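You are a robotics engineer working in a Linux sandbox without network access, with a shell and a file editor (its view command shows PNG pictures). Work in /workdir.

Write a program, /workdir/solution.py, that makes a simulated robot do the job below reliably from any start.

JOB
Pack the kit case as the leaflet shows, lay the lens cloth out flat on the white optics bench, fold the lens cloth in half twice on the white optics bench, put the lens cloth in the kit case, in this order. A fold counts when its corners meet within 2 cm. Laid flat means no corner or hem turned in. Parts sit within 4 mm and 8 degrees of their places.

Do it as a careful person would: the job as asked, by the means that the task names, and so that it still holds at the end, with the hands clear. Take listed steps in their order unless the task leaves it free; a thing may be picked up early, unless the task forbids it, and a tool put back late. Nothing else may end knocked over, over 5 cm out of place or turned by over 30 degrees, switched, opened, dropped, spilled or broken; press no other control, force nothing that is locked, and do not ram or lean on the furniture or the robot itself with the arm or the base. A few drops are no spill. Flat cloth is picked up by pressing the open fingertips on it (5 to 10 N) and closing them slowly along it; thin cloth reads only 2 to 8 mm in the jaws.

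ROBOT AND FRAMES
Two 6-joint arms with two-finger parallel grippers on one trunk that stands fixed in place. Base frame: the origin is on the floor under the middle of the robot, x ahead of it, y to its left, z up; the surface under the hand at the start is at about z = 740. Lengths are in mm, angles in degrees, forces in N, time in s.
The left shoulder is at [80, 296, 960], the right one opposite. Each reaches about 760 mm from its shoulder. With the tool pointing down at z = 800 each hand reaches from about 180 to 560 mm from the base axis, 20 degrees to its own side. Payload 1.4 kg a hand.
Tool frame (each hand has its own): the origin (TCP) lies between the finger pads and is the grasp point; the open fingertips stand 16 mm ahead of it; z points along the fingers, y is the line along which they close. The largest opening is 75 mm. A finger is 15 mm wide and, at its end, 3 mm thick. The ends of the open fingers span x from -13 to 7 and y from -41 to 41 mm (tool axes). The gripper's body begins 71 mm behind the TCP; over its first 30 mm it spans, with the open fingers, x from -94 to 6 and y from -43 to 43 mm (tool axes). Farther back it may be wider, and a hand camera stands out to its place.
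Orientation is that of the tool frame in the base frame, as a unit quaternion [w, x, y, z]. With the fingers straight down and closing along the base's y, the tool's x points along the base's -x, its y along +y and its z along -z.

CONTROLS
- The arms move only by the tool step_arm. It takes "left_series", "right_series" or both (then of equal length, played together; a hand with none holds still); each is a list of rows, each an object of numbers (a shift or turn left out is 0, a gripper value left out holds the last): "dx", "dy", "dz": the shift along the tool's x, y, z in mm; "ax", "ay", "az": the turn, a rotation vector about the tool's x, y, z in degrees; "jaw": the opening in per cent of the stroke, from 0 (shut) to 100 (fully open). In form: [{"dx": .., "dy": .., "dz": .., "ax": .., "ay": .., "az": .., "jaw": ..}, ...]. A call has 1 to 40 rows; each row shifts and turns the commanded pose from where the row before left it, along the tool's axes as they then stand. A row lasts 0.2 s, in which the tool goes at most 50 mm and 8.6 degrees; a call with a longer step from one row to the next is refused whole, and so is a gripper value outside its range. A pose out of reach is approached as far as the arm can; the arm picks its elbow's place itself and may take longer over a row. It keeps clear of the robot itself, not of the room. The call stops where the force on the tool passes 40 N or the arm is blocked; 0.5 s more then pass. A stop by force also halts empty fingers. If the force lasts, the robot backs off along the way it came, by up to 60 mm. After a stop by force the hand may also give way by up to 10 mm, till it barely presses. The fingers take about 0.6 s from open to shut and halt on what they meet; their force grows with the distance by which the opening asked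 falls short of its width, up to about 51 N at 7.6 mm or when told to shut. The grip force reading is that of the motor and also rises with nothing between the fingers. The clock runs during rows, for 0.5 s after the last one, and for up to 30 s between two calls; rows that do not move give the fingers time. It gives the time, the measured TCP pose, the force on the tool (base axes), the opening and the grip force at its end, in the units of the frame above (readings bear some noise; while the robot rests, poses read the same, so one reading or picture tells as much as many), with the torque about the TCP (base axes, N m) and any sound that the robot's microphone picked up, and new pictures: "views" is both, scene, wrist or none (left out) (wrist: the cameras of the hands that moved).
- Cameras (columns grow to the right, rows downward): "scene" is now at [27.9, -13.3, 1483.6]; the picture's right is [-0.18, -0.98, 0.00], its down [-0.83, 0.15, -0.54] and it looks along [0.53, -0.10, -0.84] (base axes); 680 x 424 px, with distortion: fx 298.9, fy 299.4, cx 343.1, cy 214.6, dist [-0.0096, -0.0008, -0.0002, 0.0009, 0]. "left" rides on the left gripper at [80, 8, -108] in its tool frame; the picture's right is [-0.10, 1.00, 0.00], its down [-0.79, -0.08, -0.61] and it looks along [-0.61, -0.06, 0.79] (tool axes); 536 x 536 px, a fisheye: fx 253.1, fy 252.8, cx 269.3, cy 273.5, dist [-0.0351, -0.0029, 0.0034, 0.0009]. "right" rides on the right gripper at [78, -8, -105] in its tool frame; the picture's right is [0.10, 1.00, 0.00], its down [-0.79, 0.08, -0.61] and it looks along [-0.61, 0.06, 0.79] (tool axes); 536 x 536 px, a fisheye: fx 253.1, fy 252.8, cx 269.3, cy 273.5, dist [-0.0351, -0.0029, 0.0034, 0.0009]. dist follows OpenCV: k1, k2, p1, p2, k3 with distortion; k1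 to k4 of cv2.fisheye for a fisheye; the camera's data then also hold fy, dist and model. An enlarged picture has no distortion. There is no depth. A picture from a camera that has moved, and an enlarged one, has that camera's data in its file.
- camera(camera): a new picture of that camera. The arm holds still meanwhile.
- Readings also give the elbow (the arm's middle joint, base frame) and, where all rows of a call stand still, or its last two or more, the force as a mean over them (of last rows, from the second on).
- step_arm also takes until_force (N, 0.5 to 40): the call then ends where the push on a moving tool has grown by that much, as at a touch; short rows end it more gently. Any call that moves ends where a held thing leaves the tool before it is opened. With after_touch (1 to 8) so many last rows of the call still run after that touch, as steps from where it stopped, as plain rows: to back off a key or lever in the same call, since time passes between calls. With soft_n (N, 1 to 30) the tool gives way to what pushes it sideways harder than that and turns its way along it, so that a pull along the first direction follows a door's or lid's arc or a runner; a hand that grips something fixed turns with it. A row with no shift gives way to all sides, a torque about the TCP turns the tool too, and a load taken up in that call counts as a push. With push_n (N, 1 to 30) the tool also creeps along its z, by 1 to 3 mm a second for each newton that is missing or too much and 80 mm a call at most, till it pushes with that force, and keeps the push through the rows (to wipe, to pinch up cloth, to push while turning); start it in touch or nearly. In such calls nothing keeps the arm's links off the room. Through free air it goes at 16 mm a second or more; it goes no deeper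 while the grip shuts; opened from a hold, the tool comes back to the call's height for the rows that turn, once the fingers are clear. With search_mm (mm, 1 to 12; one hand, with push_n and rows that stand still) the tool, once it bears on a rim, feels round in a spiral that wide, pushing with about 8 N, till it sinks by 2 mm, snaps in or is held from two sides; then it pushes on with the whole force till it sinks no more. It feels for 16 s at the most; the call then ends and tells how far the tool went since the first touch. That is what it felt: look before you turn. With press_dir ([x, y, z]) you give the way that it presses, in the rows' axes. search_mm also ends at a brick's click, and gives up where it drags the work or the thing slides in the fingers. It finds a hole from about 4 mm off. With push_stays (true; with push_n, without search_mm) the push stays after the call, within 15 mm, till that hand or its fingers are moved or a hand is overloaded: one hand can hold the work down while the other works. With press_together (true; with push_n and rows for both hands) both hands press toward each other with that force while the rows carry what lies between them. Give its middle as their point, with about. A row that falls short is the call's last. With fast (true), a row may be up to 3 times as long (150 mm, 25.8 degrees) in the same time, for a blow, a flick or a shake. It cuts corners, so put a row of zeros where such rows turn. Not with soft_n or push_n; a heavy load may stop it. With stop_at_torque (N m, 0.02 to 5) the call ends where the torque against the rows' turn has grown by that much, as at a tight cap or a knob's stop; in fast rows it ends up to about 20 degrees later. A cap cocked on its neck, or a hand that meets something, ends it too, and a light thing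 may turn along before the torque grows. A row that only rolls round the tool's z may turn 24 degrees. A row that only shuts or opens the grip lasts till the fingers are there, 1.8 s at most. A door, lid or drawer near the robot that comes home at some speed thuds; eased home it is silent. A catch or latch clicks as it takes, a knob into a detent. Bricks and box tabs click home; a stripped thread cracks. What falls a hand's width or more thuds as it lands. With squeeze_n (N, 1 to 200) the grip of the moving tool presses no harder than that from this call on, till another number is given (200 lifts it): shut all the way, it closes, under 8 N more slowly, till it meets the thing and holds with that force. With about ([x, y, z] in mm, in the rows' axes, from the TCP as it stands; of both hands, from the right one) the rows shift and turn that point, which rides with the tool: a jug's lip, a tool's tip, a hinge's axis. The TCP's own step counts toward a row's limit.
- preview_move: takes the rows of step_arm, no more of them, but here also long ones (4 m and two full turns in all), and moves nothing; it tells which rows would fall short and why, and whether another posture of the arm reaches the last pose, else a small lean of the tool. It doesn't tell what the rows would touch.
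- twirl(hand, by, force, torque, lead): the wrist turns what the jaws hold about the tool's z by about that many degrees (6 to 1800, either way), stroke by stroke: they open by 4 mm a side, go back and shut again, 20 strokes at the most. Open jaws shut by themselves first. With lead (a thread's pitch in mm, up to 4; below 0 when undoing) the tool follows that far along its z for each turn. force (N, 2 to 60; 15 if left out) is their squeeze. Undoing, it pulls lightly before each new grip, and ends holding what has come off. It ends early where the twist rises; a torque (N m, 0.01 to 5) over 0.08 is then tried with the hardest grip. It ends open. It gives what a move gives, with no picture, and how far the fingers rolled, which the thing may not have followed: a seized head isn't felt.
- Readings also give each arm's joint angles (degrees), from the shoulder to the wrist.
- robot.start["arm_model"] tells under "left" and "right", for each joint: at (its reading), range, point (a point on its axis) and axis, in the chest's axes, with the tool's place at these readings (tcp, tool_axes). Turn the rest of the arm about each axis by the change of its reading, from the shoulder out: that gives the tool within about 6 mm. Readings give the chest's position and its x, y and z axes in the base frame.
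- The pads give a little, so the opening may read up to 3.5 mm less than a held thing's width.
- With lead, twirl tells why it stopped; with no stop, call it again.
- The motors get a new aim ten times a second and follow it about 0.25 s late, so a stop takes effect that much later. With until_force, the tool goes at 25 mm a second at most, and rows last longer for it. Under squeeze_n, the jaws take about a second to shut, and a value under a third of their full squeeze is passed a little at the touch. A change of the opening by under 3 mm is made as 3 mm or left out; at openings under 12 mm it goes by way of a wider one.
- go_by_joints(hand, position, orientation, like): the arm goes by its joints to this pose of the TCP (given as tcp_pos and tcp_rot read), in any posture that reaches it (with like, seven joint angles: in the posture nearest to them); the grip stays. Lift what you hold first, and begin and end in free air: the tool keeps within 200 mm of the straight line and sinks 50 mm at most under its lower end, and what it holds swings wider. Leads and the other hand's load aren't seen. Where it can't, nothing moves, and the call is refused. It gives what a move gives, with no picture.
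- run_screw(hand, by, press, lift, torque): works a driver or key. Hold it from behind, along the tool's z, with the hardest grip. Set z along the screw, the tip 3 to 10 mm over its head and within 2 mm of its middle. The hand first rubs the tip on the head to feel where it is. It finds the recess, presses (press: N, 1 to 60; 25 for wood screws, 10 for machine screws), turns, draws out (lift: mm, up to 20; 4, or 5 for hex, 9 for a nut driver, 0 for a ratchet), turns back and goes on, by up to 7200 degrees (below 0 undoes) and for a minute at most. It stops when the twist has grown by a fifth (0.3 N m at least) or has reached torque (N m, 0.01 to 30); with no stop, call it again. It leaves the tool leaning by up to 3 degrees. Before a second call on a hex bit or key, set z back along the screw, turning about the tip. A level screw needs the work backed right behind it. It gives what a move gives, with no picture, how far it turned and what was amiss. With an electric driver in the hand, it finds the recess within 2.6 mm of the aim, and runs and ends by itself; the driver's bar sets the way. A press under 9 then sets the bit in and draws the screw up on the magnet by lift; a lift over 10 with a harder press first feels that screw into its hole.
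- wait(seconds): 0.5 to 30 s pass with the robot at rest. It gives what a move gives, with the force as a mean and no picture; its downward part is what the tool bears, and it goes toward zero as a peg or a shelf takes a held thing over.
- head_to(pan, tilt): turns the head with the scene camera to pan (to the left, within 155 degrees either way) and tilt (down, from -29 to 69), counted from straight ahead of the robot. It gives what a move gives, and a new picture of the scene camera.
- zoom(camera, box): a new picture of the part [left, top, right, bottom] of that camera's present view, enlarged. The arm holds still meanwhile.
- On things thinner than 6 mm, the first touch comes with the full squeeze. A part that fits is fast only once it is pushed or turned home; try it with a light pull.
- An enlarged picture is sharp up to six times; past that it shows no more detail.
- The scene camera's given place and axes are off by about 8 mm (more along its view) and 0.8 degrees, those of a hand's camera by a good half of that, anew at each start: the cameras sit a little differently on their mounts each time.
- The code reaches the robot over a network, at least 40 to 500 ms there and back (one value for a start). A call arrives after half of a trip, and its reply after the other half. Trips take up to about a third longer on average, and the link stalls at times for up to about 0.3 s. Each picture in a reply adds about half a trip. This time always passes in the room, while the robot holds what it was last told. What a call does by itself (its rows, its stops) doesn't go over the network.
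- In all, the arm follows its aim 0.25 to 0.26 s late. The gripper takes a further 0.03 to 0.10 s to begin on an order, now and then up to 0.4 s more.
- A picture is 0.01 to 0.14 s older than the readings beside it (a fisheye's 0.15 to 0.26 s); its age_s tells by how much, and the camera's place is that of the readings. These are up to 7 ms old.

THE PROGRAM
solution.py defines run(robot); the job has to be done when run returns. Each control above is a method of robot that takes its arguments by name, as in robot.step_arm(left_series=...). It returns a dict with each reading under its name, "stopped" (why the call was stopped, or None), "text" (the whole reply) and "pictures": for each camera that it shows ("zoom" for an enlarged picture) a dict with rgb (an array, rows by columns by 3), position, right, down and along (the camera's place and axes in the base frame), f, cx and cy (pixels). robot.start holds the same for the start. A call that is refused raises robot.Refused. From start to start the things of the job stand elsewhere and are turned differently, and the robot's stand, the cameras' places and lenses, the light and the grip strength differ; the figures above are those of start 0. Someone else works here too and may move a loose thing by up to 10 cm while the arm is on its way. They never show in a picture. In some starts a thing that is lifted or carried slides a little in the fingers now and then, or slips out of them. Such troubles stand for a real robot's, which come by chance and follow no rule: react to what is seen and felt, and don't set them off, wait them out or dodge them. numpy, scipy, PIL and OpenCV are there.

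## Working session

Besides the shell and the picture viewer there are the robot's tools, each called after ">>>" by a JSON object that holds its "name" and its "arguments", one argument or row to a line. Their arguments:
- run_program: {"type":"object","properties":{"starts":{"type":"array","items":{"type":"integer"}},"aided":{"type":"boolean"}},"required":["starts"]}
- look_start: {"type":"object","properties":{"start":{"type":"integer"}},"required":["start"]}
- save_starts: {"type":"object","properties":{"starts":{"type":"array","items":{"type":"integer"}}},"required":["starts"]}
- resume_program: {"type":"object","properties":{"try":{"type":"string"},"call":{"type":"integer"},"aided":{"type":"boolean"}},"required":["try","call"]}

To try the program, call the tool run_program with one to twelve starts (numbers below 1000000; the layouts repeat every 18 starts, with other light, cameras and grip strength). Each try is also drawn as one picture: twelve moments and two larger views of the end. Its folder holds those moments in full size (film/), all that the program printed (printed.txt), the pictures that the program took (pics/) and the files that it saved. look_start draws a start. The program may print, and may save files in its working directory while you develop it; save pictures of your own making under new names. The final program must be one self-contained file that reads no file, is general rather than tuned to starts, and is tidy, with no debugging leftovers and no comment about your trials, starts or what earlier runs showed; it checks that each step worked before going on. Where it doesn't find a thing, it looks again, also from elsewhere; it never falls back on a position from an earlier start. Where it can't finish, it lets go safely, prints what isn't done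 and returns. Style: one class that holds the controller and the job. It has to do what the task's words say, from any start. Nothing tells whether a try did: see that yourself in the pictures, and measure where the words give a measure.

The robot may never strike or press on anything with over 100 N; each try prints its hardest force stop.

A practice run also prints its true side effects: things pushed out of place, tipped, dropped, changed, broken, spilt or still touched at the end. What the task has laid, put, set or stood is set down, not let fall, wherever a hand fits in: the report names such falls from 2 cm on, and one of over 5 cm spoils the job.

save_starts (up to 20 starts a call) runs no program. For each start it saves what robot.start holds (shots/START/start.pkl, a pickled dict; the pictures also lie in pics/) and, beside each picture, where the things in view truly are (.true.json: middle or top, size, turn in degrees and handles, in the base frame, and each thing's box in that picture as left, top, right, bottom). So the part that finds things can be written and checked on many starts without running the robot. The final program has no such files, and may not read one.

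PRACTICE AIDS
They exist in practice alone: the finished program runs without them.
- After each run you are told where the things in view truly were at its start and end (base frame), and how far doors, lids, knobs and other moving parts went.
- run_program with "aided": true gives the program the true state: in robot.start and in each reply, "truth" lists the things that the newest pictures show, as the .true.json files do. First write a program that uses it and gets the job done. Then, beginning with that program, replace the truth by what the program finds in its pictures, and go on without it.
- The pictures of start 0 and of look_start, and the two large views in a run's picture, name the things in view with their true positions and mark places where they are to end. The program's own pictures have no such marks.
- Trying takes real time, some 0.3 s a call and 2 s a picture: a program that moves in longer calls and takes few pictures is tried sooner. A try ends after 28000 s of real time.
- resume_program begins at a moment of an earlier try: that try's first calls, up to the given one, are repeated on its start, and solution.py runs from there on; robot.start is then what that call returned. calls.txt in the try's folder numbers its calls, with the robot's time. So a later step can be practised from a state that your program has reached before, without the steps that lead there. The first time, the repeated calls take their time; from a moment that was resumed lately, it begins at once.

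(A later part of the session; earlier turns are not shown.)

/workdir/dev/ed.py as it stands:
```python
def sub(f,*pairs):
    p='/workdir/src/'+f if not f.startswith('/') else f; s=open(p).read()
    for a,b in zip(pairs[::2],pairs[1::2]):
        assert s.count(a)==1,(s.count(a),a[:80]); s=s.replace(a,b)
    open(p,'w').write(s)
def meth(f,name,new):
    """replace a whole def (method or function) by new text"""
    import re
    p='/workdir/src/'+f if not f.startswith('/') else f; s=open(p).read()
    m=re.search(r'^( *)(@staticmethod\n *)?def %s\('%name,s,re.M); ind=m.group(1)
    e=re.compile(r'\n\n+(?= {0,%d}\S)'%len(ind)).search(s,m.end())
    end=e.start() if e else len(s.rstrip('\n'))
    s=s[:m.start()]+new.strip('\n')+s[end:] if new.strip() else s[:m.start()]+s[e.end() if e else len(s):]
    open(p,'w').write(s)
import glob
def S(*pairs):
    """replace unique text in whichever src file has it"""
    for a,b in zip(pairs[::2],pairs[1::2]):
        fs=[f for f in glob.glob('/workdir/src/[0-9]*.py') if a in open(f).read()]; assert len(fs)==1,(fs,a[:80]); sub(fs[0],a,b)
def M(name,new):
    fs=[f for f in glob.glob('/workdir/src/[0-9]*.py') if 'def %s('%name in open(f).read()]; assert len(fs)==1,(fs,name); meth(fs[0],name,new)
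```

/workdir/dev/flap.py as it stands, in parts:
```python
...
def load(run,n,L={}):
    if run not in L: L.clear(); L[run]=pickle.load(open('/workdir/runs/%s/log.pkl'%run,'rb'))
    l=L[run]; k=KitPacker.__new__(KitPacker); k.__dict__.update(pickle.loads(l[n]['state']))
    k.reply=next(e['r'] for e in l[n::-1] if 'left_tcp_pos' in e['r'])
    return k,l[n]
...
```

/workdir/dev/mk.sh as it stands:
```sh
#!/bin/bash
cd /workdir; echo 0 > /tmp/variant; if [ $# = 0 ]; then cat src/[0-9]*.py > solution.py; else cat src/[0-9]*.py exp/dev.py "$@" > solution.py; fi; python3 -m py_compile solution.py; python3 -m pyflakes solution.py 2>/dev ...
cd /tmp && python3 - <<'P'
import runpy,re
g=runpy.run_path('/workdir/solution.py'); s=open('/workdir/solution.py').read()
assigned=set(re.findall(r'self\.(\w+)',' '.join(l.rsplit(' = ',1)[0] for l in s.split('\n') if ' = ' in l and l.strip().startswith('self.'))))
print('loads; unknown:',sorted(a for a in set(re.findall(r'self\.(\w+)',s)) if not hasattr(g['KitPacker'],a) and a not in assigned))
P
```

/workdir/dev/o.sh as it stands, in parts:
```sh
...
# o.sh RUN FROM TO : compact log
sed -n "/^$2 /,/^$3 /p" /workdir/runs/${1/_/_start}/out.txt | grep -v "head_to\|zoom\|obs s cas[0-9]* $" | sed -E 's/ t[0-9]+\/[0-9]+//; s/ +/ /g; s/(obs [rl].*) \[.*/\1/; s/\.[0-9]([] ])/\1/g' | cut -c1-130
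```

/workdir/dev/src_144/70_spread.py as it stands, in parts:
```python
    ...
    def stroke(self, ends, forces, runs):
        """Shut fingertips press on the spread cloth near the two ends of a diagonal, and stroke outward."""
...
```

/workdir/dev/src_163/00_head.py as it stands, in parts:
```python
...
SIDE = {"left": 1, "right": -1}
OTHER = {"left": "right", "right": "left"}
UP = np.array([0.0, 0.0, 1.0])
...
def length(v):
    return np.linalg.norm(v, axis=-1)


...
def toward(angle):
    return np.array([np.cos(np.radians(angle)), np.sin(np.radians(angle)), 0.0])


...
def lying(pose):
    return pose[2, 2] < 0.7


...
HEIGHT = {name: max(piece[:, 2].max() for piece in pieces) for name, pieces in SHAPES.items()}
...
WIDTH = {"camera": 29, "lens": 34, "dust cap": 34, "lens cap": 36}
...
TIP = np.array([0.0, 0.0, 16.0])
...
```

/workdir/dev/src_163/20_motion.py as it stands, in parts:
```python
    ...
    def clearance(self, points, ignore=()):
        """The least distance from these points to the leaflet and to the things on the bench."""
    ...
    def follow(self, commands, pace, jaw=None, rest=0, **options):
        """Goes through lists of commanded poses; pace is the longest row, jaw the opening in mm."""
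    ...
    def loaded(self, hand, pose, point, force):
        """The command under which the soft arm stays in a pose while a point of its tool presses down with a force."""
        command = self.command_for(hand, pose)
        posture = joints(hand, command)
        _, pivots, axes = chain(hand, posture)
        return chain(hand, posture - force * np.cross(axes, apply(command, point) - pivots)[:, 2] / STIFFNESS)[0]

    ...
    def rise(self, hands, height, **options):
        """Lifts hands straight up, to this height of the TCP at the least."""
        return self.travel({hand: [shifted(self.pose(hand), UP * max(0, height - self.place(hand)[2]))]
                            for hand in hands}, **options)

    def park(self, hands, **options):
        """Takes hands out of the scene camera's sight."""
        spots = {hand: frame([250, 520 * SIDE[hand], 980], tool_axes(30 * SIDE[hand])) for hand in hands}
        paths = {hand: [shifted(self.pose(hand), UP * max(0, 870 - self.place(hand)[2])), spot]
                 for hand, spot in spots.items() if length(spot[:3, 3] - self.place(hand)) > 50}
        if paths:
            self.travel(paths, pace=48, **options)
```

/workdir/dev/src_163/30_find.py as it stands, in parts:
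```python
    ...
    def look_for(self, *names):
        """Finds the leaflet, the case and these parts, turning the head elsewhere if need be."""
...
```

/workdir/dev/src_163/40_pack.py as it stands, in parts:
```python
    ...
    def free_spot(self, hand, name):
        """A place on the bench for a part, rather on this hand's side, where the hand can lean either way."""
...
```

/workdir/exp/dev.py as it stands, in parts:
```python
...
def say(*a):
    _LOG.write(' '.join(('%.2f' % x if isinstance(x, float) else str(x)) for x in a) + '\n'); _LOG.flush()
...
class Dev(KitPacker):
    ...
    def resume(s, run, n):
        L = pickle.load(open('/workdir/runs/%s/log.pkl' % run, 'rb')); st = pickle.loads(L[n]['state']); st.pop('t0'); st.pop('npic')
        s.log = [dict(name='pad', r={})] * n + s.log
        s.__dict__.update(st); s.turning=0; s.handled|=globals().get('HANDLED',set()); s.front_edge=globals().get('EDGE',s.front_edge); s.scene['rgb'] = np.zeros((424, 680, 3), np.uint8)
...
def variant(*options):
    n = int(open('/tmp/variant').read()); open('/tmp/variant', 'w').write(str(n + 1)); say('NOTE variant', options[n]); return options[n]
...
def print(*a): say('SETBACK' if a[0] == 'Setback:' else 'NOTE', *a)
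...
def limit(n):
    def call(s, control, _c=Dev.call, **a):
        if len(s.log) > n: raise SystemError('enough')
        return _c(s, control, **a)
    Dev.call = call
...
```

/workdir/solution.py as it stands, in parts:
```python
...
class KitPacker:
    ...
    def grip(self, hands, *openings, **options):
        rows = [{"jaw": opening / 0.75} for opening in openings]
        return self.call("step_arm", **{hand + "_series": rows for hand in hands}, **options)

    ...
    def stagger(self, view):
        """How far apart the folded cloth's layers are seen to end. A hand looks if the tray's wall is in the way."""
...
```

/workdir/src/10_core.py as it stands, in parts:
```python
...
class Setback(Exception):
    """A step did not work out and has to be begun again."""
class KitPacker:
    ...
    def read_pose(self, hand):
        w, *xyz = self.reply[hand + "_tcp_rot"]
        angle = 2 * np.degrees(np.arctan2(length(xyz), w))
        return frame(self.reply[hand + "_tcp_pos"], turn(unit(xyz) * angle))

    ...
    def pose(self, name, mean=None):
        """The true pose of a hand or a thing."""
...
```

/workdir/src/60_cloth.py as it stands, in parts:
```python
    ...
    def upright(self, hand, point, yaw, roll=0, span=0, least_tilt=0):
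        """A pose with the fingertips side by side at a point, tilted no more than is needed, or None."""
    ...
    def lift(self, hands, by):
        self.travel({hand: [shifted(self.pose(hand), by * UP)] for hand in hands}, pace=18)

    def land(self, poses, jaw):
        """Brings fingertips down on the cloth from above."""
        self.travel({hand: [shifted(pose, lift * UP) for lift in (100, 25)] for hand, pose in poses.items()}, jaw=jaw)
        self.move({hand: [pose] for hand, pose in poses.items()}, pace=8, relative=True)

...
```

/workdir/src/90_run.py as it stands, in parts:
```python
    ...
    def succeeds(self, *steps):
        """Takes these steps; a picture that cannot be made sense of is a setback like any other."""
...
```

```bash
cd /workdir; cp -r src dev/src_165; python3 - <<'P'
exec(open('dev/ed.py').read())
S('''                return self.look_for(name)
        raise Setback("no hand can grasp the " + name)
''','''                return self.look_for(name)
        self.drag(name)

    def drag(self, name):
        """Shut fingertips press on a part that cannot be grasped where it is, and draw it into the open."""
        middle, home = self.middle(name), self.free_spot("right", name)
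        top = middle + (WIDTH if lying(self.pose(name)) else HEIGHT)[name] / 2 * UP
        del self.things[name]
        def promise(way):
            early, late = (self.clearance(middle + np.outer(shares, way)) for shares in ((0.3, 0.6), 1))
            return 3 * min(early, 25) + min(late, 70) - 0.5 * length(middle + way - home)
        way = max((60 * toward(angle) for angle in range(0, 360, 15)), key=promise)
        for yaw, hand in itertools.product((0, 30, -30, 60, -60, 90, -90), ("right", "left")):
            poses = [self.upright(hand, top + share * way, yaw) for share in (0, 0.5, 1, 1)]
            if all(pose is not None for pose in poses):
                self.handled.add(name)
                self.stroke({hand: poses}, (4, 4, 4, 0))
                return self.look_for(name)
        raise Setback("no hand can get at the " + name)
''',
'''        self.land({hand: way[0] for hand, way in ways.items()}, 0)
        self.follow({hand: [self.loaded(hand, pose, TIP, force) for pose, force in zip(way, (5, 5, 0))]
                     for hand, way in ways.items()}, 5)
        self.lift(SIDE, 70)
''','''        self.stroke(ways, (5, 5, 0))
''',
'''    def cloth_at_tips(self, hand):''','''    def stroke(self, ways, forces):
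        """Shut fingertips come down, go through their poses, pressing with one force at each, and rise."""
        self.land({hand: way[0] for hand, way in ways.items()}, 0)
        self.follow({hand: [self.loaded(hand, pose, TIP, force) for pose, force in zip(way, forces)]
                     for hand, way in ways.items()}, 5)
        self.lift(ways, 70)

    def cloth_at_tips(self, hand):''',
'''        inward = max(self.front_edge + 100 - min''','''        self.succeeds(functools.partial(self.park, set(SIDE) - self.holders))
        inward = max(self.front_edge + 100 - min''')
P
grep -n "^WIDTH\|^HEIGHT\|^TIP\|^CURL\|^SLANT" src/00_head.py
cat > exp/e62.py <<'E'
CASES=[('165_start182',30,'part'),('165_start183',122,'cloth')]
def main(k):
    run,n,kind=variant(*CASES); k.resume(run,n); k.inject=None
    if kind=='part':
        limit(n+90); name=k.at_work
        say('NOTE result',any(k.succeeds(k.free_hands,functools.partial(k.pack,name)) for _ in range(3)))
    else:
        limit(n+25); k.traces={'right':np.zeros((2,0,3))}; k.aim['right']=k.read_pose('right')
        say('NOTE result',any(k.succeeds(k.free_hands,k.look_at_cloth) for _ in range(3)))
E
dev/mk.sh exp/e62.py
```

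```text
151:HEIGHT = {name: max(piece[:, 2].max() for piece in pieces) for name, pieces in SHAPES.items()}
159:CURL = 6.5  # How far a corner that lies flat may fall short of its sides' meeting point.
160:SLANT = -12.5  # The shear of the flat cloth with which its corners meet best.
161:WIDTH = {"camera": 29, "lens": 34, "dust cap": 34, "lens cap": 36}
175:TIP = np.array([0.0, 0.0, 16.0])
loads; unknown: []
```

```bash
cd /workdir; python3 - <<'P'
exec(open('dev/ed.py').read())
S('''                self.handled.add(name)
                self.stroke(''','''                self.handled.add(name)
                self.park([OTHER[hand]])
                self.stroke(''')
P
dev/mk.sh exp/e62.py
```

```text
loads; unknown: []
```

>>> {"name": "resume_program", "arguments": {
  "try": "165_start182",
  "call": 30,
  "aided": true
}}

```text
start 182: the program ran to its end; ended at 228 s after 60 calls; force stops 0; side effects: none; picture: runs/166_start182/film.png
truly, at the start (base frame, mm): vision camera middle [576.0, -184.0, 765.0], turned -124.0 degrees; camera lens middle [466.0, -75.0, 765.0], turned 121.0 degrees; dust cap middle [387.0, -229.0, 748.0], turned 40.0 degrees; lens cap middle [566.0, -73.0, 748.0], turned -89.0 degrees; lens cloth middle [431.0, 240.0, 763.0], its own corners [[408.0, 292.0, 741.0], [462.0, 242.0, 741.0], [488.0, 109.0, 741.0], [409.0, 245.0, 786.0]], 20% lying open; white optics bench top [555.0, -80.0, 740.0], turned -90.0 degrees; kit case top [410.0, -405.0, 744.0], turned -90.0 degrees; kit case middle [448.0, -405.0, 757.0], turned -90.0 degrees; leaflet middle [758.0, -183.0, 873.0], turned -89.0 degrees
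truly, at the end (base frame, mm): vision camera middle [556.0, -352.0, 769.0], turned -180.0 degrees; camera lens middle [466.0, -75.0, 765.0], turned 121.0 degrees; dust cap middle [387.0, -229.0, 748.0], turned 40.0 degrees; lens cap middle [566.0, -73.0, 748.0], turned -89.0 degrees; lens cloth middle [431.0, 240.0, 763.0], its own corners [[408.0, 292.0, 741.0], [462.0, 242.0, 741.0], [488.0, 109.0, 741.0], [409.0, 245.0, 786.0]], 20% lying open; white optics bench top [555.0, -80.0, 740.0], turned -90.0 degrees; kit case top [410.0, -405.0, 744.0], turned -90.0 degrees; kit case middle [448.0, -405.0, 757.0], turned -90.0 degrees; leaflet middle [758.0, -183.0, 873.0], turned -89.0 degrees; small carriage middle [395.0, 860.0, 767.0], turned -98.0 degrees
```

>>> {"name": "resume_program", "arguments": {
  "try": "165_start183",
  "call": 122,
  "aided": true
}}

```text
start 183: the program ran to its end; ended at 265 s after 12 calls; force stops 0; side effects: none; picture: runs/167_start183/film.png
truly, at the start (base frame, mm): vision camera middle [490.0, -162.0, 765.0], turned -165.0 degrees; camera lens middle [558.0, -208.0, 765.0], turned -121.0 degrees; dust cap middle [407.0, -228.0, 748.0], turned -48.0 degrees; lens cap middle [318.0, -38.0, 748.0], turned -152.0 degrees; lens cloth middle [425.0, 165.0, 761.0], its own corners [[428.0, 253.0, 741.0], [430.0, 167.0, 741.0], [432.0, 23.0, 741.0], [465.0, 186.0, 772.0]], 20% lying open; white optics bench top [555.0, -80.0, 740.0], turned -90.0 degrees; kit case top [410.0, -405.0, 744.0], turned -90.0 degrees; kit case middle [448.0, -405.0, 757.0], turned -90.0 degrees
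truly, at the end (base frame, mm): vision camera middle [556.0, -351.0, 769.0], turned -180.0 degrees; camera lens middle [556.0, -458.0, 769.0], turned -151.0 degrees; dust cap middle [556.0, -351.0, 799.0], turned -63.0 degrees; lens cap middle [556.0, -458.0, 796.0], turned 149.0 degrees; lens cloth middle [385.0, 56.0, 749.0], its own corners [[446.0, -133.0, 741.0], [443.0, 20.0, 741.0], [394.0, 229.0, 770.0], [408.0, 61.0, 741.0]], 43% lying open; white optics bench top [555.0, -80.0, 740.0], turned -90.0 degrees; kit case top [410.0, -405.0, 744.0], turned -90.0 degrees; kit case middle [448.0, -405.0, 757.0], turned -90.0 degrees; small carriage middle [395.0, 860.0, 767.0], turned -98.0 degrees
```

```bash
cd /workdir; grep -v "obs\|zoom\|head_to" runs/166_start182/out.txt | sed -E 's/ t[0-9]+\/[0-9]+//; s/ +/ /g; s/\.[0-9]([] ])/\1/g' | cut -c1-100 | head -40; grep -E "SETBACK|result" runs/166_start182/out.txt runs/167_start183/out.txt; cat exp/full.py; awk 'length>120' src/*.py
```

```text
NOTE variant ('165_start182', 30, 'part')
31 r [ 553 -279 835] yaw 24 tilt 31 F [1 0 0] op 52 
32 r [ 552. -280 865] yaw 24 tilt 31 F [-3 0 -2] op 52 
33 r [ 251 -516 984] yaw -31 tilt 7 F [0 0 0] op 52 
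GUESS 36 camera 0.95 [-1.9, 1.0, 0] axis [ 0. -1. 0.] None 3s
37 r [ 570 -251. 816] yaw -0 tilt 10 F [-4 -1 -1] op 0 
38 r [ 570 -251 787] yaw -0 tilt 9 F [-5 -1 0] op 0 
39 r [ 529 -210 786] yaw 0 tilt 3 F [-2 0 -1] op 0 
40 r [ 529 -210 853] yaw 0 tilt 7 F [ 3 1 -1] op 0 
41 r [ 248 -521 976] yaw -30 tilt 6 F [1 0 1] op 0 
GUESS 44 camera 0.98 [-2.1, 1.5, 0] axis [-0. -1. 0.] None 3s
45 r [ 538 -220 827] yaw 89 tilt 20 F [0 0 0] op 50 
46 r [ 537 -219 795] yaw 89 tilt 20 F [1 0 1] op 50 
47 r [ 536 -219. 763] yaw 89 tilt 20 F [0 0 1] op 50 
48 r [ 535 -218 761] yaw 89 tilt 20 F [0 0 0] op 28 squee=30 
49 r [ 531 -219 768. ] yaw 89 tilt 20 F [ 0 0 -2] op 28 
50 r [348. -40 778. ] yaw 1 tilt 20 F [0 0 0] op 28 
51 r [349 -40 762] yaw 1 tilt 20 F [-1 1 4] op 28 
52 r [349 -40 762] yaw 1 tilt 20 F [ 0 -1 0] op 42 
53 r [348 -42. 813] yaw 1 tilt 20 F [ 0 0 -1] op 42 
54 r [ 248 -517 979] yaw -30 tilt 6 F [-1 1 -1] op 42 
GUESS 57 camera 0.84 [-2.5, -0.6, 0] axis [-1. -0. 0.] None 3s
58 r [347 -41 822] yaw 1 tilt 45 F [ 0 -1 1] op 50 
59 r [346 -41 793. ] yaw 1 tilt 45 F [ 0 -1 0] op 50 
60 r [345 -43 756] yaw 1 tilt 45 F [0 1 0] op 50 
61 r [346 -42 757] yaw 1 tilt 45 F [ 0 -1 0] op 28 squee=30 
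62 r [344 -44. 767] yaw 1 tilt 45 F [ 1 0 -1] op 28 
63 r [378 -95 786] yaw -231 tilt 44 F [0 0 0] op 28 
64 r [378 -97 774] yaw -230 tilt 45 F [-1 -1 2] op 28 
65 r [379. -97 771] yaw -230 tilt 45 F [0 0 0] op 42 
66 r [379. -97 824] yaw -230 tilt 45 F [1 1 0] op 42 
67 r [ 248 -518 979] yaw -30 tilt 6 F [-2 3 -2] op 42 
GUESS 70 camera 1.00 [-0.7, -0.0, 0] axis [0. 0. 1.] None 3s
71 r [ 378 -103 845] yaw 39 tilt 22 F [0 0 1] op 50 
72 r [ 377 -104. 816] yaw 39 tilt 22 F [1 0 1] op 50 
73 r [ 376 -104 783] yaw 40 tilt 22 F [0 1 1] op 50 
74 r [ 376 -104. 781] yaw 40 tilt 22 F [0 0 0] op 28 squee=30 
75 r [ 373. -105 792. ] yaw 40 tilt 21 F [ 0 0 -1] op 28 
76 r [ 548 -349 833. ] yaw 0 tilt 21 F [-2 1 0] op 28 
77 camera {'camera': 'right'}
runs/166_start182/out.txt:NOTE result True
runs/167_start183/out.txt:NOTE result True
limit(420)
def main(k): k.do_job()
```

```bash
cd /workdir; cat dev/lay4.py; cat dev/res.sh; ls dev/*.pkl /tmp/*.pkl 2>/dev/null | head
```

```text
import pickle,numpy as np,cv2,sys
R=pickle.load(open('/tmp/R.pkl','rb')); ims=[]
sel=[r for r in R[::-1] if eval(sys.argv[1],dict(d=r[4]-r[3],t=r[1],e=r[4],T=r[9],abs=abs))]; print(len(sel))
for r in sel[:int(sys.argv[2]) if len(sys.argv)>2 else 16]:
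    im=r[-1].copy(); cv2.putText(im,'%s %.0f/%.0f:%.0f'%(r[0],r[1],r[3],r[4]),(2,205),0,.5,(255,255,255),1); ims.append(im)
while len(ims)%4: ims.append(ims[0]*0)
cv2.imwrite('/workdir/dev/m.png',np.vstack([np.hstack(ims[i:i+4]) for i in range(0,len(ims),4)]))
for r in runs/$1_start*; do echo -n "${r##*start} "; grep "NOTE fold [0-9]" $r/out.txt | tail -1 | cut -d' ' -f5- | tr -d '\n.'; grep "^FOLD1" $r/out.txt | tail -1 | cut -d' ' -f4- | sed 's/hem.*//' | tr -d '\n.'; echo -n "#"; tac $r/out.txt | awk '/^TURN/{exit} /^FOLD /{l=$0} END{print l}' | cut -d'|' -f2- | tr -d '\n'; echo -n " #"; grep "^FOLD " $r/out.txt | tail -1 | cut -d'|' -f2- | tr -d '\n'; echo; done | sed 's/  */ /g; s/ |//g; s/pair [0-9]* //g'
/tmp/R.pkl
/tmp/caps.pkl
/tmp/curl.pkl
dev/a1.pkl
dev/a3.pkl
dev/a4.pkl
dev/a6.pkl
dev/looks.pkl
dev/padset.pkl
```

```bash
cd /workdir; python3 - <<'P'
import pickle,numpy as np
R=pickle.load(open('/tmp/R.pkl','rb')); print(len(R),[str(x)[:14] for x in R[0][:-1]])
for T in (True,False):
    A=np.array([(r[4],r[1],r[3]) for r in R if bool(r[9])==T]); print('tray' if T else 'bench',len(A))
    for lo,hi in ((0,10),(10,14),(14,16),(16,18),(18,20),(20,22),(22,24),(24,99)):
        m=(A[:,0]>=lo)&(A[:,0]<hi); print(' ',lo,hi,m.sum(),'>20:',(A[m,1]>20).sum(),np.sort(A[m,1]).round().astype(int)[-12:])
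P
```

```text
167 ['141_36@195', '19.94993734326', '19.72308292331', '19.24249334243', '20.00293145113', '0.0', '151.9359515781', '11.93852990576', '2.734091435285', 'False', '-137.251433767']
tray 44
  0 10 17 >20: 1 [13 13 14 14 15 16 17 18 18 19 19 20]
  10 14 7 >20: 0 [ 8  9 10 12 12 13 14]
  14 16 4 >20: 0 [13 17 17 18]
  16 18 4 >20: 0 [15 17 17 17]
  18 20 2 >20: 0 [17 18]
  20 22 6 >20: 1 [14 18 18 19 20 22]
  22 24 1 >20: 1 [27]
  24 99 3 >20: 2 [20 22 30]
bench 123
  0 10 34 >20: 4 [15 16 17 17 18 19 19 19 21 21 22 42]
  10 14 19 >20: 3 [14 14 15 16 16 16 16 18 20 20 22 22]
  14 16 10 >20: 2 [14 15 16 16 16 17 17 18 21 60]
  16 18 9 >20: 3 [15 17 18 18 19 20 22 22 26]
  18 20 12 >20: 8 [16 16 16 17 21 21 21 22 22 23 23 26]
  20 22 7 >20: 3 [18 18 18 20 20 22 27]
  22 24 8 >20: 7 [19 21 22 22 22 23 24 26]
  24 99 24 >20: 24 [28 28 29 31 31 39 39 40 40 40 48 52]
```

```bash
cd /workdir; python3 - <<'P'
exec(open('dev/ed.py').read())
S('self.stagger(view) < 24 + allowance','self.stagger(view) < 22 + allowance',
'''            any(self.succeeds(self.free_hands, functools.partial(self.park, SIDE)) for _ in range(3))
''','''            if not any(self.succeeds(self.free_hands, functools.partial(self.park, SIDE)) for _ in range(3)):
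                self.grip(SIDE, 52, 52)
''')
P
dev/mk.sh; cp solution.py dev/solution_168.py; cp -r src dev/src_168; python3 - <<'P'
import re
s=open('/workdir/solution.py').read()
print(len(s.split('\n')),[n for n in re.findall(r'def (\w+)',s)+re.findall(r'^([A-Z_]+) =',s,re.M) if len(re.findall(r'\b'+n+r'\b',s))<2])
P
```

```text
loads; unknown: []
1941 ['__init__']
```

>>> {"name": "run_program", "arguments": {
  "starts": [187,188,189,190,191,192,193,194,195,196,197,198]
}}

```text
start 187: the program ran to its end; ended at 754 s after 349 calls; force stops 0; side effects: none; picture: runs/168_start187/film.png
truly, at the start (base frame, mm): vision camera middle [530.0, -49.0, 765.0], turned -51.0 degrees; camera lens middle [507.0, 56.0, 765.0], turned 71.0 degrees; dust cap middle [471.0, -35.0, 748.0], turned 99.0 degrees; lens cap middle [395.0, -24.0, 748.0], turned -153.0 degrees; lens cloth middle [545.0, 426.0, 757.0], its own corners [[537.0, 492.0, 741.0], [549.0, 400.0, 741.0], [563.0, 292.0, 741.0], [617.0, 371.0, 742.0]], 21% lying open; white optics bench top [605.0, 70.0, 740.0], turned -90.0 degrees; kit case top [460.0, -255.0, 744.0], turned -90.0 degrees; kit case middle [498.0, -255.0, 757.0], turned -90.0 degrees
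truly, at the end (base frame, mm): vision camera middle [606.0, -202.0, 769.0], turned -90.0 degrees; camera lens middle [606.0, -309.0, 769.0], turned 26.0 degrees; dust cap middle [606.0, -202.0, 799.0], turned 85.0 degrees; lens cap middle [606.0, -309.0, 796.0], turned 163.0 degrees; lens cloth middle [470.0, -279.0, 748.0], its own corners [[538.0, -206.0, 754.0], [536.0, -207.0, 746.0], [535.0, -207.0, 750.0], [533.0, -205.0, 750.0]], 26% lying open; white optics bench top [605.0, 70.0, 740.0], turned -90.0 degrees; kit case top [460.0, -255.0, 744.0], turned -90.0 degrees
Done: finding the things
Done: packing the camera
Done: packing the lens
Done: packing the dust cap
Done: packing the lens cap
Done: spreading, folding and stowing the cloth

start 188: the program ran to its end; ended at 503 s after 241 calls; force stops 0; side effects: none; picture: runs/168_start188/film.png
truly, at the start (base frame, mm): vision camera middle [352.0, -217.0, 765.0], turned 73.0 degrees; camera lens middle [446.0, -209.0, 765.0], turned 82.0 degrees; dust cap middle [320.0, -154.0, 748.0], turned -36.0 degrees; lens cap middle [480.0, -141.0, 748.0], turned 65.0 degrees; lens cloth middle [471.0, 145.0, 758.0], its own corners [[442.0, 200.0, 741.0], [489.0, 124.0, 741.0], [557.0, 34.0, 741.0], [424.0, 129.0, 769.0]], 21% lying open; white optics bench top [505.0, -130.0, 740.0], turned -90.0 degrees; kit case top [360.0, -455.0, 744.0], turned -90.0 degrees; kit case middle [398.0, -455.0, 757.0], turned -90.0 degrees; leaflet middle [699.0, -165.0, 873.0], turned -89.0 degrees
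truly, at the end (base frame, mm): vision camera middle [505.0, -402.0, 769.0], turned 90.0 degrees; camera lens middle [506.0, -509.0, 769.0], turned 33.0 degrees; dust cap middle [506.0, -402.0, 799.0], turned -80.0 degrees; lens cap middle [506.0, -509.0, 796.0], turned 21.0 degrees; lens cloth middle [367.0, -462.0, 748.0], its own corners [[420.0, -372.0, 752.0], [412.0, -383.0, 751.0], [421.0, -388.0, 751.0], [424.0, -375.0, 745.0]], 27% lying open; white optics bench top [505.0, -130.0, 740.0], turned -90.0 degrees; kit case top [360.0, -455.0, 744.0], turned -90.0 degrees; kit case middle [398.0, -455.0, 757.0], turned -90.0 degrees; small carriage middle [345.0, 810.0, 767.0], turned -98.0 degrees; bearing cap middle [440.0, 775.0, 748.0], turned -98.0 degrees; thumb nut middle [520.0, 715.0, 749.0], turned -90.0 degrees; thumb nut middle [520.0, 775.0, 749.0], turned -90.0 degrees
Done: finding the things
Done: packing the camera
Done: packing the lens
Done: packing the dust cap
Done: packing the lens cap
Done: spreading, folding and stowing the cloth

start 189: the program ran to its end; ended at 471 s after 226 calls; force stops 0; side effects: none; picture: runs/168_start189/film.png
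truly, at the start (base frame, mm): vision camera middle [506.0, -152.0, 765.0], turned -113.0 degrees; camera lens middle [562.0, -63.0, 765.0], turned -42.0 degrees; dust cap middle [381.0, -68.0, 748.0], turned 40.0 degrees; lens cap middle [483.0, 11.0, 748.0], turned 77.0 degrees; lens cloth middle [430.0, 273.0, 758.0], its own corners [[401.0, 336.0, 741.0], [459.0, 271.0, 741.0], [494.0, 141.0, 741.0], [393.0, 274.0, 777.0]], 22% lying open; white optics bench top [555.0, 20.0, 740.0], turned -90.0 degrees; kit case top [410.0, -305.0, 744.0], turned -90.0 degrees; kit case middle [448.0, -305.0, 757.0], turned -90.0 degrees
truly, at the end (base frame, mm): vision camera middle [556.0, -251.0, 769.0], turned -90.0 degrees; camera lens middle [556.0, -359.0, 769.0], turned -68.0 degrees; dust cap middle [556.0, -251.0, 798.0], turned 12.0 degrees; lens cap middle [556.0, -359.0, 796.0], turned 47.0 degrees; lens cloth middle [410.0, -317.0, 748.0], its own corners [[460.0, -224.0, 753.0], [445.0, -231.0, 749.0], [455.0, -243.0, 751.0], [464.0, -227.0, 745.0]], 27% lying open; white optics bench top [555.0, 20.0, 740.0], turned -90.0 degrees; kit case top [410.0, -305.0, 744.0], turned -90.0 degrees; kit case middle [448.0, -305.0, 757.0], turned -90.0 degrees
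Done: finding the things
Done: packing the camera
Done: packing the lens
Done: packing the dust cap
Done: packing the lens cap
Done: spreading, folding and stowing the cloth

start 190: the program ran to its end; ended at 682 s after 266 calls; force stops 0; side effects: none; picture: runs/168_start190/film.png
truly, at the start (base frame, mm): vision camera middle [395.0, 115.0, 765.0], turned 153.0 degrees; camera lens middle [563.0, 64.0, 765.0], turned 145.0 degrees; dust cap middle [386.0, -39.0, 748.0], turned 63.0 degrees; lens cap middle [534.0, 147.0, 748.0], turned 178.0 degrees; lens cloth middle [489.0, 440.0, 756.0], its own corners [[441.0, 500.0, 741.0], [512.0, 438.0, 741.0], [606.0, 343.0, 741.0], [467.0, 455.0, 776.0]], 21% lying open; white optics bench top [555.0, 120.0, 740.0], turned -90.0 degrees; kit case top [410.0, -205.0, 744.0], turned -90.0 degrees; kit case middle [448.0, -205.0, 757.0], turned -90.0 degrees
truly, at the end (base frame, mm): vision camera middle [556.0, -152.0, 769.0], turned 90.0 degrees; camera lens middle [556.0, -259.0, 769.0], turned 115.0 degrees; dust cap middle [556.0, -152.0, 798.0], turned 33.0 degrees; lens cap middle [556.0, -259.0, 796.0], turned 134.0 degrees; lens cloth middle [423.0, -220.0, 748.0], its own corners [[478.0, -136.0, 746.0], [480.0, -138.0, 745.0], [481.0, -138.0, 757.0], [475.0, -140.0, 748.0]], 26% lying open; white optics bench top [555.0, 120.0, 740.0], turned -90.0 degrees; kit case top [410.0, -205.0, 744.0], turned -90.0 degrees
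Done: finding the things
Setback: the camera is not where it was
Done: packing the camera
Done: packing the lens
Done: packing the dust cap
Done: packing the lens cap
Done: spreading, folding and stowing the cloth

start 191: the program ran to its end; ended at 492 s after 219 calls; force stops 0; side effects: none; picture: runs/168_start191/film.png
truly, at the start (base frame, mm): vision camera middle [513.0, 26.0, 765.0], turned 54.0 degrees; camera lens middle [488.0, -62.0, 765.0], turned -116.0 degrees; dust cap middle [383.0, -39.0, 748.0], turned 89.0 degrees; lens cap middle [325.0, -139.0, 748.0], turned -154.0 degrees; lens cloth middle [499.0, 335.0, 760.0], its own corners [[490.0, 409.0, 741.0], [528.0, 328.0, 747.0], [544.0, 200.0, 741.0], [559.0, 284.0, 754.0]], 22% lying open; kit case top [410.0, -305.0, 744.0], turned -90.0 degrees; kit case middle [448.0, -305.0, 757.0], turned -90.0 degrees
truly, at the end (base frame, mm): vision camera middle [556.0, -252.0, 769.0], turned 0.0 degrees; camera lens middle [556.0, -358.0, 769.0], turned -146.0 degrees; dust cap middle [556.0, -252.0, 798.0], turned 44.0 degrees; lens cap middle [556.0, -358.0, 796.0], turned 162.0 degrees; lens cloth middle [418.0, -324.0, 748.0], its own corners [[473.0, -238.0, 751.0], [466.0, -245.0, 751.0], [473.0, -254.0, 751.0], [478.0, -237.0, 745.0]], 27% lying open; white optics bench top [555.0, 20.0, 740.0], turned -90.0 degrees; kit case top [410.0, -305.0, 744.0], turned -90.0 degrees; kit case middle [448.0, -305.0, 757.0], turned -90.0 degrees
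Done: finding the things
Done: packing the camera
Done: packing the lens
Done: packing the dust cap
Done: packing the lens cap
Done: spreading, folding and stowing the cloth

start 192: the program ran to its end; ended at 544 s after 262 calls; force stops 0; side effects: none; picture: runs/168_start192/film.png
truly, at the start (base frame, mm): vision camera middle [489.0, -26.0, 765.0], turned -128.0 degrees; camera lens middle [555.0, -95.0, 765.0], turned 78.0 degrees; dust cap middle [390.0, -163.0, 748.0], turned 20.0 degrees; lens cap middle [545.0, -181.0, 748.0], turned -34.0 degrees; lens cloth middle [534.0, 214.0, 762.0], its own corners [[513.0, 278.0, 741.0], [562.0, 211.0, 741.0], [588.0, 81.0, 741.0], [501.0, 222.0, 774.0]], 21% lying open; white optics bench top [605.0, -30.0, 740.0], turned -90.0 degrees; kit case top [460.0, -355.0, 744.0], turned -90.0 degrees; kit case middle [498.0, -355.0, 757.0], turned -90.0 degrees
truly, at the end (base frame, mm): vision camera middle [606.0, -302.0, 769.0], turned -180.0 degrees; camera lens middle [606.0, -409.0, 769.0], turned 49.0 degrees; dust cap middle [606.0, -302.0, 799.0], turned -10.0 degrees; lens cap middle [606.0, -409.0, 796.0], turned -63.0 degrees; lens cloth middle [452.0, -343.0, 748.0], its own corners [[475.0, -249.0, 759.0], [471.0, -251.0, 758.0], [475.0, -252.0, 760.0], [477.0, -249.0, 754.0]], 26% lying open; white optics bench top [605.0, -30.0, 740.0], turned -90.0 degrees; kit case top [460.0, -355.0, 744.0], turned -90.0 degrees; kit case middle [498.0, -355.0, 757.0], turned -90.0 degrees
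Done: finding the things
Done: packing the camera
Done: packing the lens
Done: packing the dust cap
Done: packing the lens cap
Done: spreading, folding and stowing the cloth

start 193: the program ran to its end; ended at 595 s after 276 calls; force stops 0; side effects: none; picture: runs/168_start193/film.png
truly, at the start (base frame, mm): vision camera middle [451.0, -237.0, 765.0], turned -73.0 degrees; camera lens middle [380.0, -245.0, 765.0], turned -162.0 degrees; dust cap middle [465.0, -158.0, 748.0], turned 168.0 degrees; lens cap middle [382.0, -180.0, 748.0], turned 158.0 degrees; lens cloth middle [371.0, 186.0, 755.0], its own corners [[370.0, 250.0, 741.0], [405.0, 178.0, 741.0], [428.0, 51.0, 741.0], [263.0, 132.0, 741.0]], 29% lying open; white optics bench top [505.0, -80.0, 740.0], turned -90.0 degrees; kit case top [360.0, -405.0, 744.0], turned -90.0 degrees; kit case middle [398.0, -405.0, 757.0], turned -90.0 degrees; leaflet middle [673.0, -49.0, 873.0], turned -85.0 degrees
truly, at the end (base frame, mm): vision camera middle [506.0, -351.0, 769.0], turned -90.0 degrees; camera lens middle [506.0, -459.0, 769.0], turned 168.0 degrees; dust cap middle [506.0, -351.0, 798.0], turned 138.0 degrees; lens cap middle [506.0, -459.0, 796.0], turned 127.0 degrees; lens cloth middle [368.0, -413.0, 748.0], its own corners [[416.0, -319.0, 754.0], [409.0, -332.0, 751.0], [413.0, -338.0, 754.0], [419.0, -324.0, 753.0]], 27% lying open; white optics bench top [505.0, -80.0, 740.0], turned -90.0 degrees; kit case top [360.0, -405.0, 744.0], turned -90.0 degrees; kit case middle [398.0, -405.0, 757.0], turned -90.0 degrees; small carriage middle [345.0, 860.0, 767.0], turned -98.0 degrees; bearing cap middle [440.0, 825.0, 748.0], turned -98.0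 degrees; thumb nut middle [520.0, 765.0, 749.0], turned -90.0 degrees
Done: finding the things
Done: packing the camera
Done: packing the lens
Done: packing the dust cap
Done: packing the lens cap
Setback: the move was stopped: stopped in row 9 (left hand): the held thing left the tool; the commanded pose is now the measured one
Done: spreading, folding and stowing the cloth

start 194: the program ran to its end; ended at 958 s after 451 calls; force stops 0; side effects: none; picture: runs/168_start194/film.png
truly, at the start (base frame, mm): vision camera middle [523.0, -86.0, 765.0], turned 155.0 degrees; camera lens middle [534.0, -165.0, 765.0], turned -27.0 degrees; dust cap middle [274.0, -60.0, 748.0], turned -130.0 degrees; lens cap middle [441.0, -71.0, 748.0], turned 48.0 degrees; lens cloth middle [413.0, 240.0, 760.0], its own corners [[402.0, 304.0, 741.0], [445.0, 234.0, 741.0], [469.0, 115.0, 741.0], [396.0, 145.0, 755.0]], 21% lying open; white optics bench top [505.0, -30.0, 740.0], turned -90.0 degrees; kit case top [360.0, -355.0, 744.0], turned -90.0 degrees; kit case middle [398.0, -355.0, 757.0], turned -90.0 degrees; leaflet middle [685.0, -63.0, 873.0], turned -90.0 degrees
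truly, at the end (base frame, mm): vision camera middle [505.0, -301.0, 769.0], turned 90.0 degrees; camera lens middle [506.0, -409.0, 769.0], turned -57.0 degrees; dust cap middle [505.0, -301.0, 798.0], turned -175.0 degrees; lens cap middle [506.0, -409.0, 797.0], turned 2.0 degrees; lens cloth middle [376.0, -379.0, 748.0], its own corners [[441.0, -301.0, 755.0], [441.0, -304.0, 753.0], [442.0, -308.0, 745.0], [445.0, -309.0, 755.0]], 26% lying open; white optics bench top [505.0, -30.0, 740.0], turned -90.0 degrees; kit case top [360.0, -355.0, 744.0], turned -90.0 degrees; kit case middle [398.0, -355.0, 757.0], turned -90.0 degrees
Done: finding the things
Done: packing the camera
Setback: the lens is not where it was
Done: packing the lens
Done: packing the dust cap
Done: packing the lens cap
Done: spreading, folding and stowing the cloth

start 195: the program ran to its end; ended at 449 s after 222 calls; force stops 0; side effects: none; picture: runs/168_start195/film.png
truly, at the start (base frame, mm): vision camera middle [571.0, -283.0, 765.0], turned 108.0 degrees; camera lens middle [369.0, -237.0, 765.0], turned -18.0 degrees; dust cap middle [468.0, -131.0, 748.0], turned -14.0 degrees; lens cap middle [463.0, -246.0, 748.0], turned 96.0 degrees; lens cloth middle [450.0, 203.0, 761.0], its own corners [[442.0, 260.0, 741.0], [477.0, 194.0, 741.0], [499.0, 76.0, 741.0], [413.0, 171.0, 755.0]], 19% lying open; white optics bench top [505.0, -130.0, 740.0], turned -90.0 degrees; kit case top [360.0, -455.0, 744.0], turned -90.0 degrees; kit case middle [398.0, -455.0, 757.0], turned -90.0 degrees; leaflet middle [707.0, -148.0, 873.0], turned -90.0 degrees
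truly, at the end (base frame, mm): vision camera middle [506.0, -401.0, 769.0], turned 90.0 degrees; camera lens middle [506.0, -509.0, 769.0], turned -64.0 degrees; dust cap middle [506.0, -401.0, 798.0], turned -60.0 degrees; lens cap middle [506.0, -509.0, 796.0], turned 50.0 degrees; lens cloth middle [352.0, -458.0, 749.0], its own corners [[393.0, -369.0, 747.0], [396.0, -371.0, 755.0], [385.0, -366.0, 748.0], [392.0, -369.0, 748.0]], 26% lying open; white optics bench top [505.0, -130.0, 740.0], turned -90.0 degrees; kit case top [360.0, -455.0, 744.0], turned -90.0 degrees; kit case middle [398.0, -455.0, 757.0], turned -90.0 degrees; small carriage middle [345.0, 810.0, 767.0], turned -98.0 degrees; bearing cap middle [440.0, 775.0, 748.0], turned -98.0 degrees; thumb nut middle [520.0, 715.0, 749.0], turned -90.0 degrees; thumb nut middle [520.0, 775.0, 749.0], turned -90.0 degrees
Done: finding the things
Done: packing the camera
Done: packing the lens
Done: packing the dust cap
Done: packing the lens cap
Done: spreading, folding and stowing the cloth

start 196: the program ran to its end; ended at 1419 s after 562 calls; force stops 0; side effects: none; picture: runs/168_start196/film.png
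truly, at the start (base frame, mm): vision camera middle [501.0, -34.0, 765.0], turned 82.0 degrees; camera lens middle [541.0, 19.0, 765.0], turned -179.0 degrees; dust cap middle [417.0, -28.0, 748.0], turned -109.0 degrees; lens cap middle [355.0, -81.0, 748.0], turned 161.0 degrees; lens cloth middle [556.0, 366.0, 761.0], its own corners [[543.0, 429.0, 741.0], [580.0, 357.0, 741.0], [588.0, 234.0, 741.0], [608.0, 293.0, 762.0]], 20% lying open; white optics bench top [605.0, 70.0, 740.0], turned -90.0 degrees; kit case top [460.0, -255.0, 744.0], turned -90.0 degrees; kit case middle [498.0, -255.0, 757.0], turned -90.0 degrees; leaflet middle [706.0, 94.0, 873.0], turned -87.0 degrees
truly, at the end (base frame, mm): vision camera middle [606.0, -202.0, 769.0], turned 90.0 degrees; camera lens middle [605.0, -308.0, 769.0], turned 150.0 degrees; dust cap middle [606.0, -202.0, 799.0], turned -125.0 degrees; lens cap middle [605.0, -308.0, 796.0], turned 131.0 degrees; lens cloth middle [469.0, -252.0, 749.0], its own corners [[516.0, -168.0, 757.0], [521.0, -171.0, 754.0], [523.0, -171.0, 745.0], [524.0, -179.0, 758.0]], 26% lying open; white optics bench top [605.0, 70.0, 740.0], turned -90.0 degrees; kit case top [460.0, -255.0, 744.0], turned -90.0 degrees
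Done: finding the things
Done: packing the camera
Done: packing the lens
Done: packing the dust cap
Done: packing the lens cap
Setback: the fingers did not get hold of the cloth
Setback: the move was stopped: out of reach
Setback: the fingers did not get hold of the cloth
Done: spreading, folding and stowing the cloth

start 197: the program ran to its end; ended at 544 s after 265 calls; force stops 0; side effects: none; picture: runs/168_start197/film.png
truly, at the start (base frame, mm): vision camera middle [545.0, -197.0, 765.0], turned 39.0 degrees; camera lens middle [503.0, -135.0, 765.0], turned 13.0 degrees; dust cap middle [436.0, -202.0, 748.0], turned 13.0 degrees; lens cap middle [320.0, -110.0, 748.0], turned 53.0 degrees; lens cloth middle [442.0, 260.0, 759.0], its own corners [[397.0, 316.0, 741.0], [458.0, 250.0, 741.0], [526.0, 161.0, 741.0], [479.0, 295.0, 741.0]], 22% lying open; white optics bench top [555.0, -80.0, 740.0], turned -90.0 degrees; kit case top [410.0, -405.0, 744.0], turned -90.0 degrees; kit case middle [448.0, -405.0, 757.0], turned -90.0 degrees
truly, at the end (base frame, mm): vision camera middle [556.0, -351.0, 769.0], turned 0.0 degrees; camera lens middle [556.0, -459.0, 769.0], turned -17.0 degrees; dust cap middle [556.0, -351.0, 798.0], turned -2.0 degrees; lens cap middle [556.0, -459.0, 796.0], turned 9.0 degrees; lens cloth middle [420.0, -408.0, 748.0], its own corners [[472.0, -320.0, 745.0], [470.0, -318.0, 748.0], [459.0, -322.0, 755.0], [466.0, -338.0, 764.0]], 26% lying open; white optics bench top [555.0, -80.0, 740.0], turned -90.0 degrees; kit case top [410.0, -405.0, 744.0], turned -90.0 degrees; kit case middle [448.0, -405.0, 757.0], turned -90.0 degrees; small carriage middle [395.0, 860.0, 767.0],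 turned -98.0 degrees
Done: finding the things
Done: packing the camera
Done: packing the lens
Done: packing the dust cap
Done: packing the lens cap
Done: spreading, folding and stowing the cloth

start 198: the program ran to its end; ended at 612 s after 281 calls; force stops 0; side effects: none; picture: runs/168_start198/film.png
truly, at the start (base frame, mm): vision camera middle [560.0, 80.0, 765.0], turned -160.0 degrees; camera lens middle [351.0, 141.0, 765.0], turned 131.0 degrees; dust cap middle [464.0, 132.0, 748.0], turned 33.0 degrees; lens cap middle [443.0, -41.0, 748.0], turned -111.0 degrees; lens cloth middle [498.0, 400.0, 759.0], its own corners [[455.0, 454.0, 741.0], [518.0, 404.0, 741.0], [588.0, 308.0, 741.0], [580.0, 405.0, 742.0]], 20% lying open; white optics bench top [555.0, 120.0, 740.0], turned -90.0 degrees; kit case top [410.0, -205.0, 744.0], turned -90.0 degrees; kit case middle [448.0, -205.0, 757.0], turned -90.0 degrees; leaflet middle [717.0, 151.0, 873.0], turned -95.0 degrees
truly, at the end (base frame, mm): vision camera middle [557.0, -152.0, 769.0], turned -180.0 degrees; camera lens middle [556.0, -258.0, 769.0], turned 70.0 degrees; dust cap middle [557.0, -152.0, 798.0], turned 2.0 degrees; lens cap middle [556.0, -258.0, 796.0], turned -172.0 degrees; lens cloth middle [399.0, -184.0, 749.0], its own corners [[429.0, -101.0, 765.0], [429.0, -99.0, 766.0], [427.0, -102.0, 769.0], [420.0, -99.0, 767.0]], 26% lying open; white optics bench top [555.0, 120.0, 740.0], turned -90.0 degrees; kit case top [410.0, -205.0, 744.0], turned -90.0 degrees
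Done: finding the things
Done: packing the camera
Done: packing the lens
Done: packing the dust cap
Done: packing the lens cap
Done: spreading, folding and stowing the cloth
```

```bash
cd /workdir; cat > dev/sp.py <<'P'
import numpy as np,sys,re
for line in sys.stdin:
    n=np.array(re.findall(r'-?\d+',line),float); c=n[1:].reshape(4,3); d=c[:,None]-c
    adj=np.linalg.norm(c-np.roll(c,1,0),axis=1)
    print(int(n[0]),'max3D %.1f  max2D %.1f  neighbours3D %.1f'%(np.linalg.norm(d,axis=2).max(),np.linalg.norm(d[...,:2],axis=2).max(),adj.max()))
P
python3 dev/sp.py <<'E'
187 538 -206 754 536 -207 746 535 -207 750 533 -205 750
188 420 -372 752 412 -383 751 421 -388 751 424 -375 745
189 460 -224 753 445 -231 749 455 -243 751 464 -227 745
190 478 -136 746 480 -138 745 481 -138 757 475 -140 748
191 473 -238 751 466 -245 751 473 -254 751 478 -237 745
192 475 -249 759 471 -251 758 475 -252 760 477 -249 754
193 416 -319 754 409 -332 751 413 -338 754 419 -324 753
194 441 -301 755 441 -304 753 442 -308 745 445 -309 755
195 393 -369 747 396 -371 755 385 -366 748 392 -369 748
196 516 -168 757 521 -171 754 523 -171 745 524 -179 758
197 472 -320 745 470 -318 748 459 -322 755 466 -338 764
198 429 -101 765 429 -99 766 427 -102 769 420 -99 767
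E
cat dev/zooms.py; python3 dev/zooms.py 4 168_197 168_189 168_193
```

```text
187 max3D 8.3  max2D 5.1  neighbours3D 8.3
188 max3D 16.1  max2D 16.0  neighbours3D 14.6
189 max3D 19.8  max2D 19.6  neighbours3D 19.3
190 max3D 12.0  max2D 6.3  neighbours3D 12.0
191 max3D 18.7  max2D 17.7  neighbours3D 18.7
192 max3D 7.5  max2D 6.3  neighbours3D 7.0
193 max3D 19.2  max2D 19.2  neighbours3D 15.3
194 max3D 12.2  max2D 8.9  neighbours3D 10.5
195 max3D 14.0  max2D 12.1  neighbours3D 14.0
196 max3D 15.3  max2D 13.6  neighbours3D 15.3
197 max3D 26.9  max2D 20.4  neighbours3D 26.9
198 max3D 9.4  max2D 9.2  neighbours3D 9.4
import sys,glob,cv2,numpy as np
n=int(sys.argv[1]); rows=[]
for r in sys.argv[2:]:
    fs=sorted(glob.glob('/workdir/runs/%s/pics/*_zoom.png'%r.replace('_','_start')))
    ims=[]
    for f in fs[::-1]:
        im=cv2.imread(f); h=cv2.cvtColor(im,cv2.COLOR_BGR2HSV)
        if ((abs(h[...,0].astype(int)-10)<5)&(h[...,1]>110)).mean()<.08: continue
        im=cv2.resize(im,(544,339))[:,70:474].copy(); cv2.putText(im,r+' '+f[-12:-9],(5,18),0,.6,(255,0,0),2); ims.append(im)
        if len(ims)==n: break
    rows.append(np.hstack(ims[::-1]))
cv2.imwrite('/workdir/dev/m.png',np.vstack(rows))
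```

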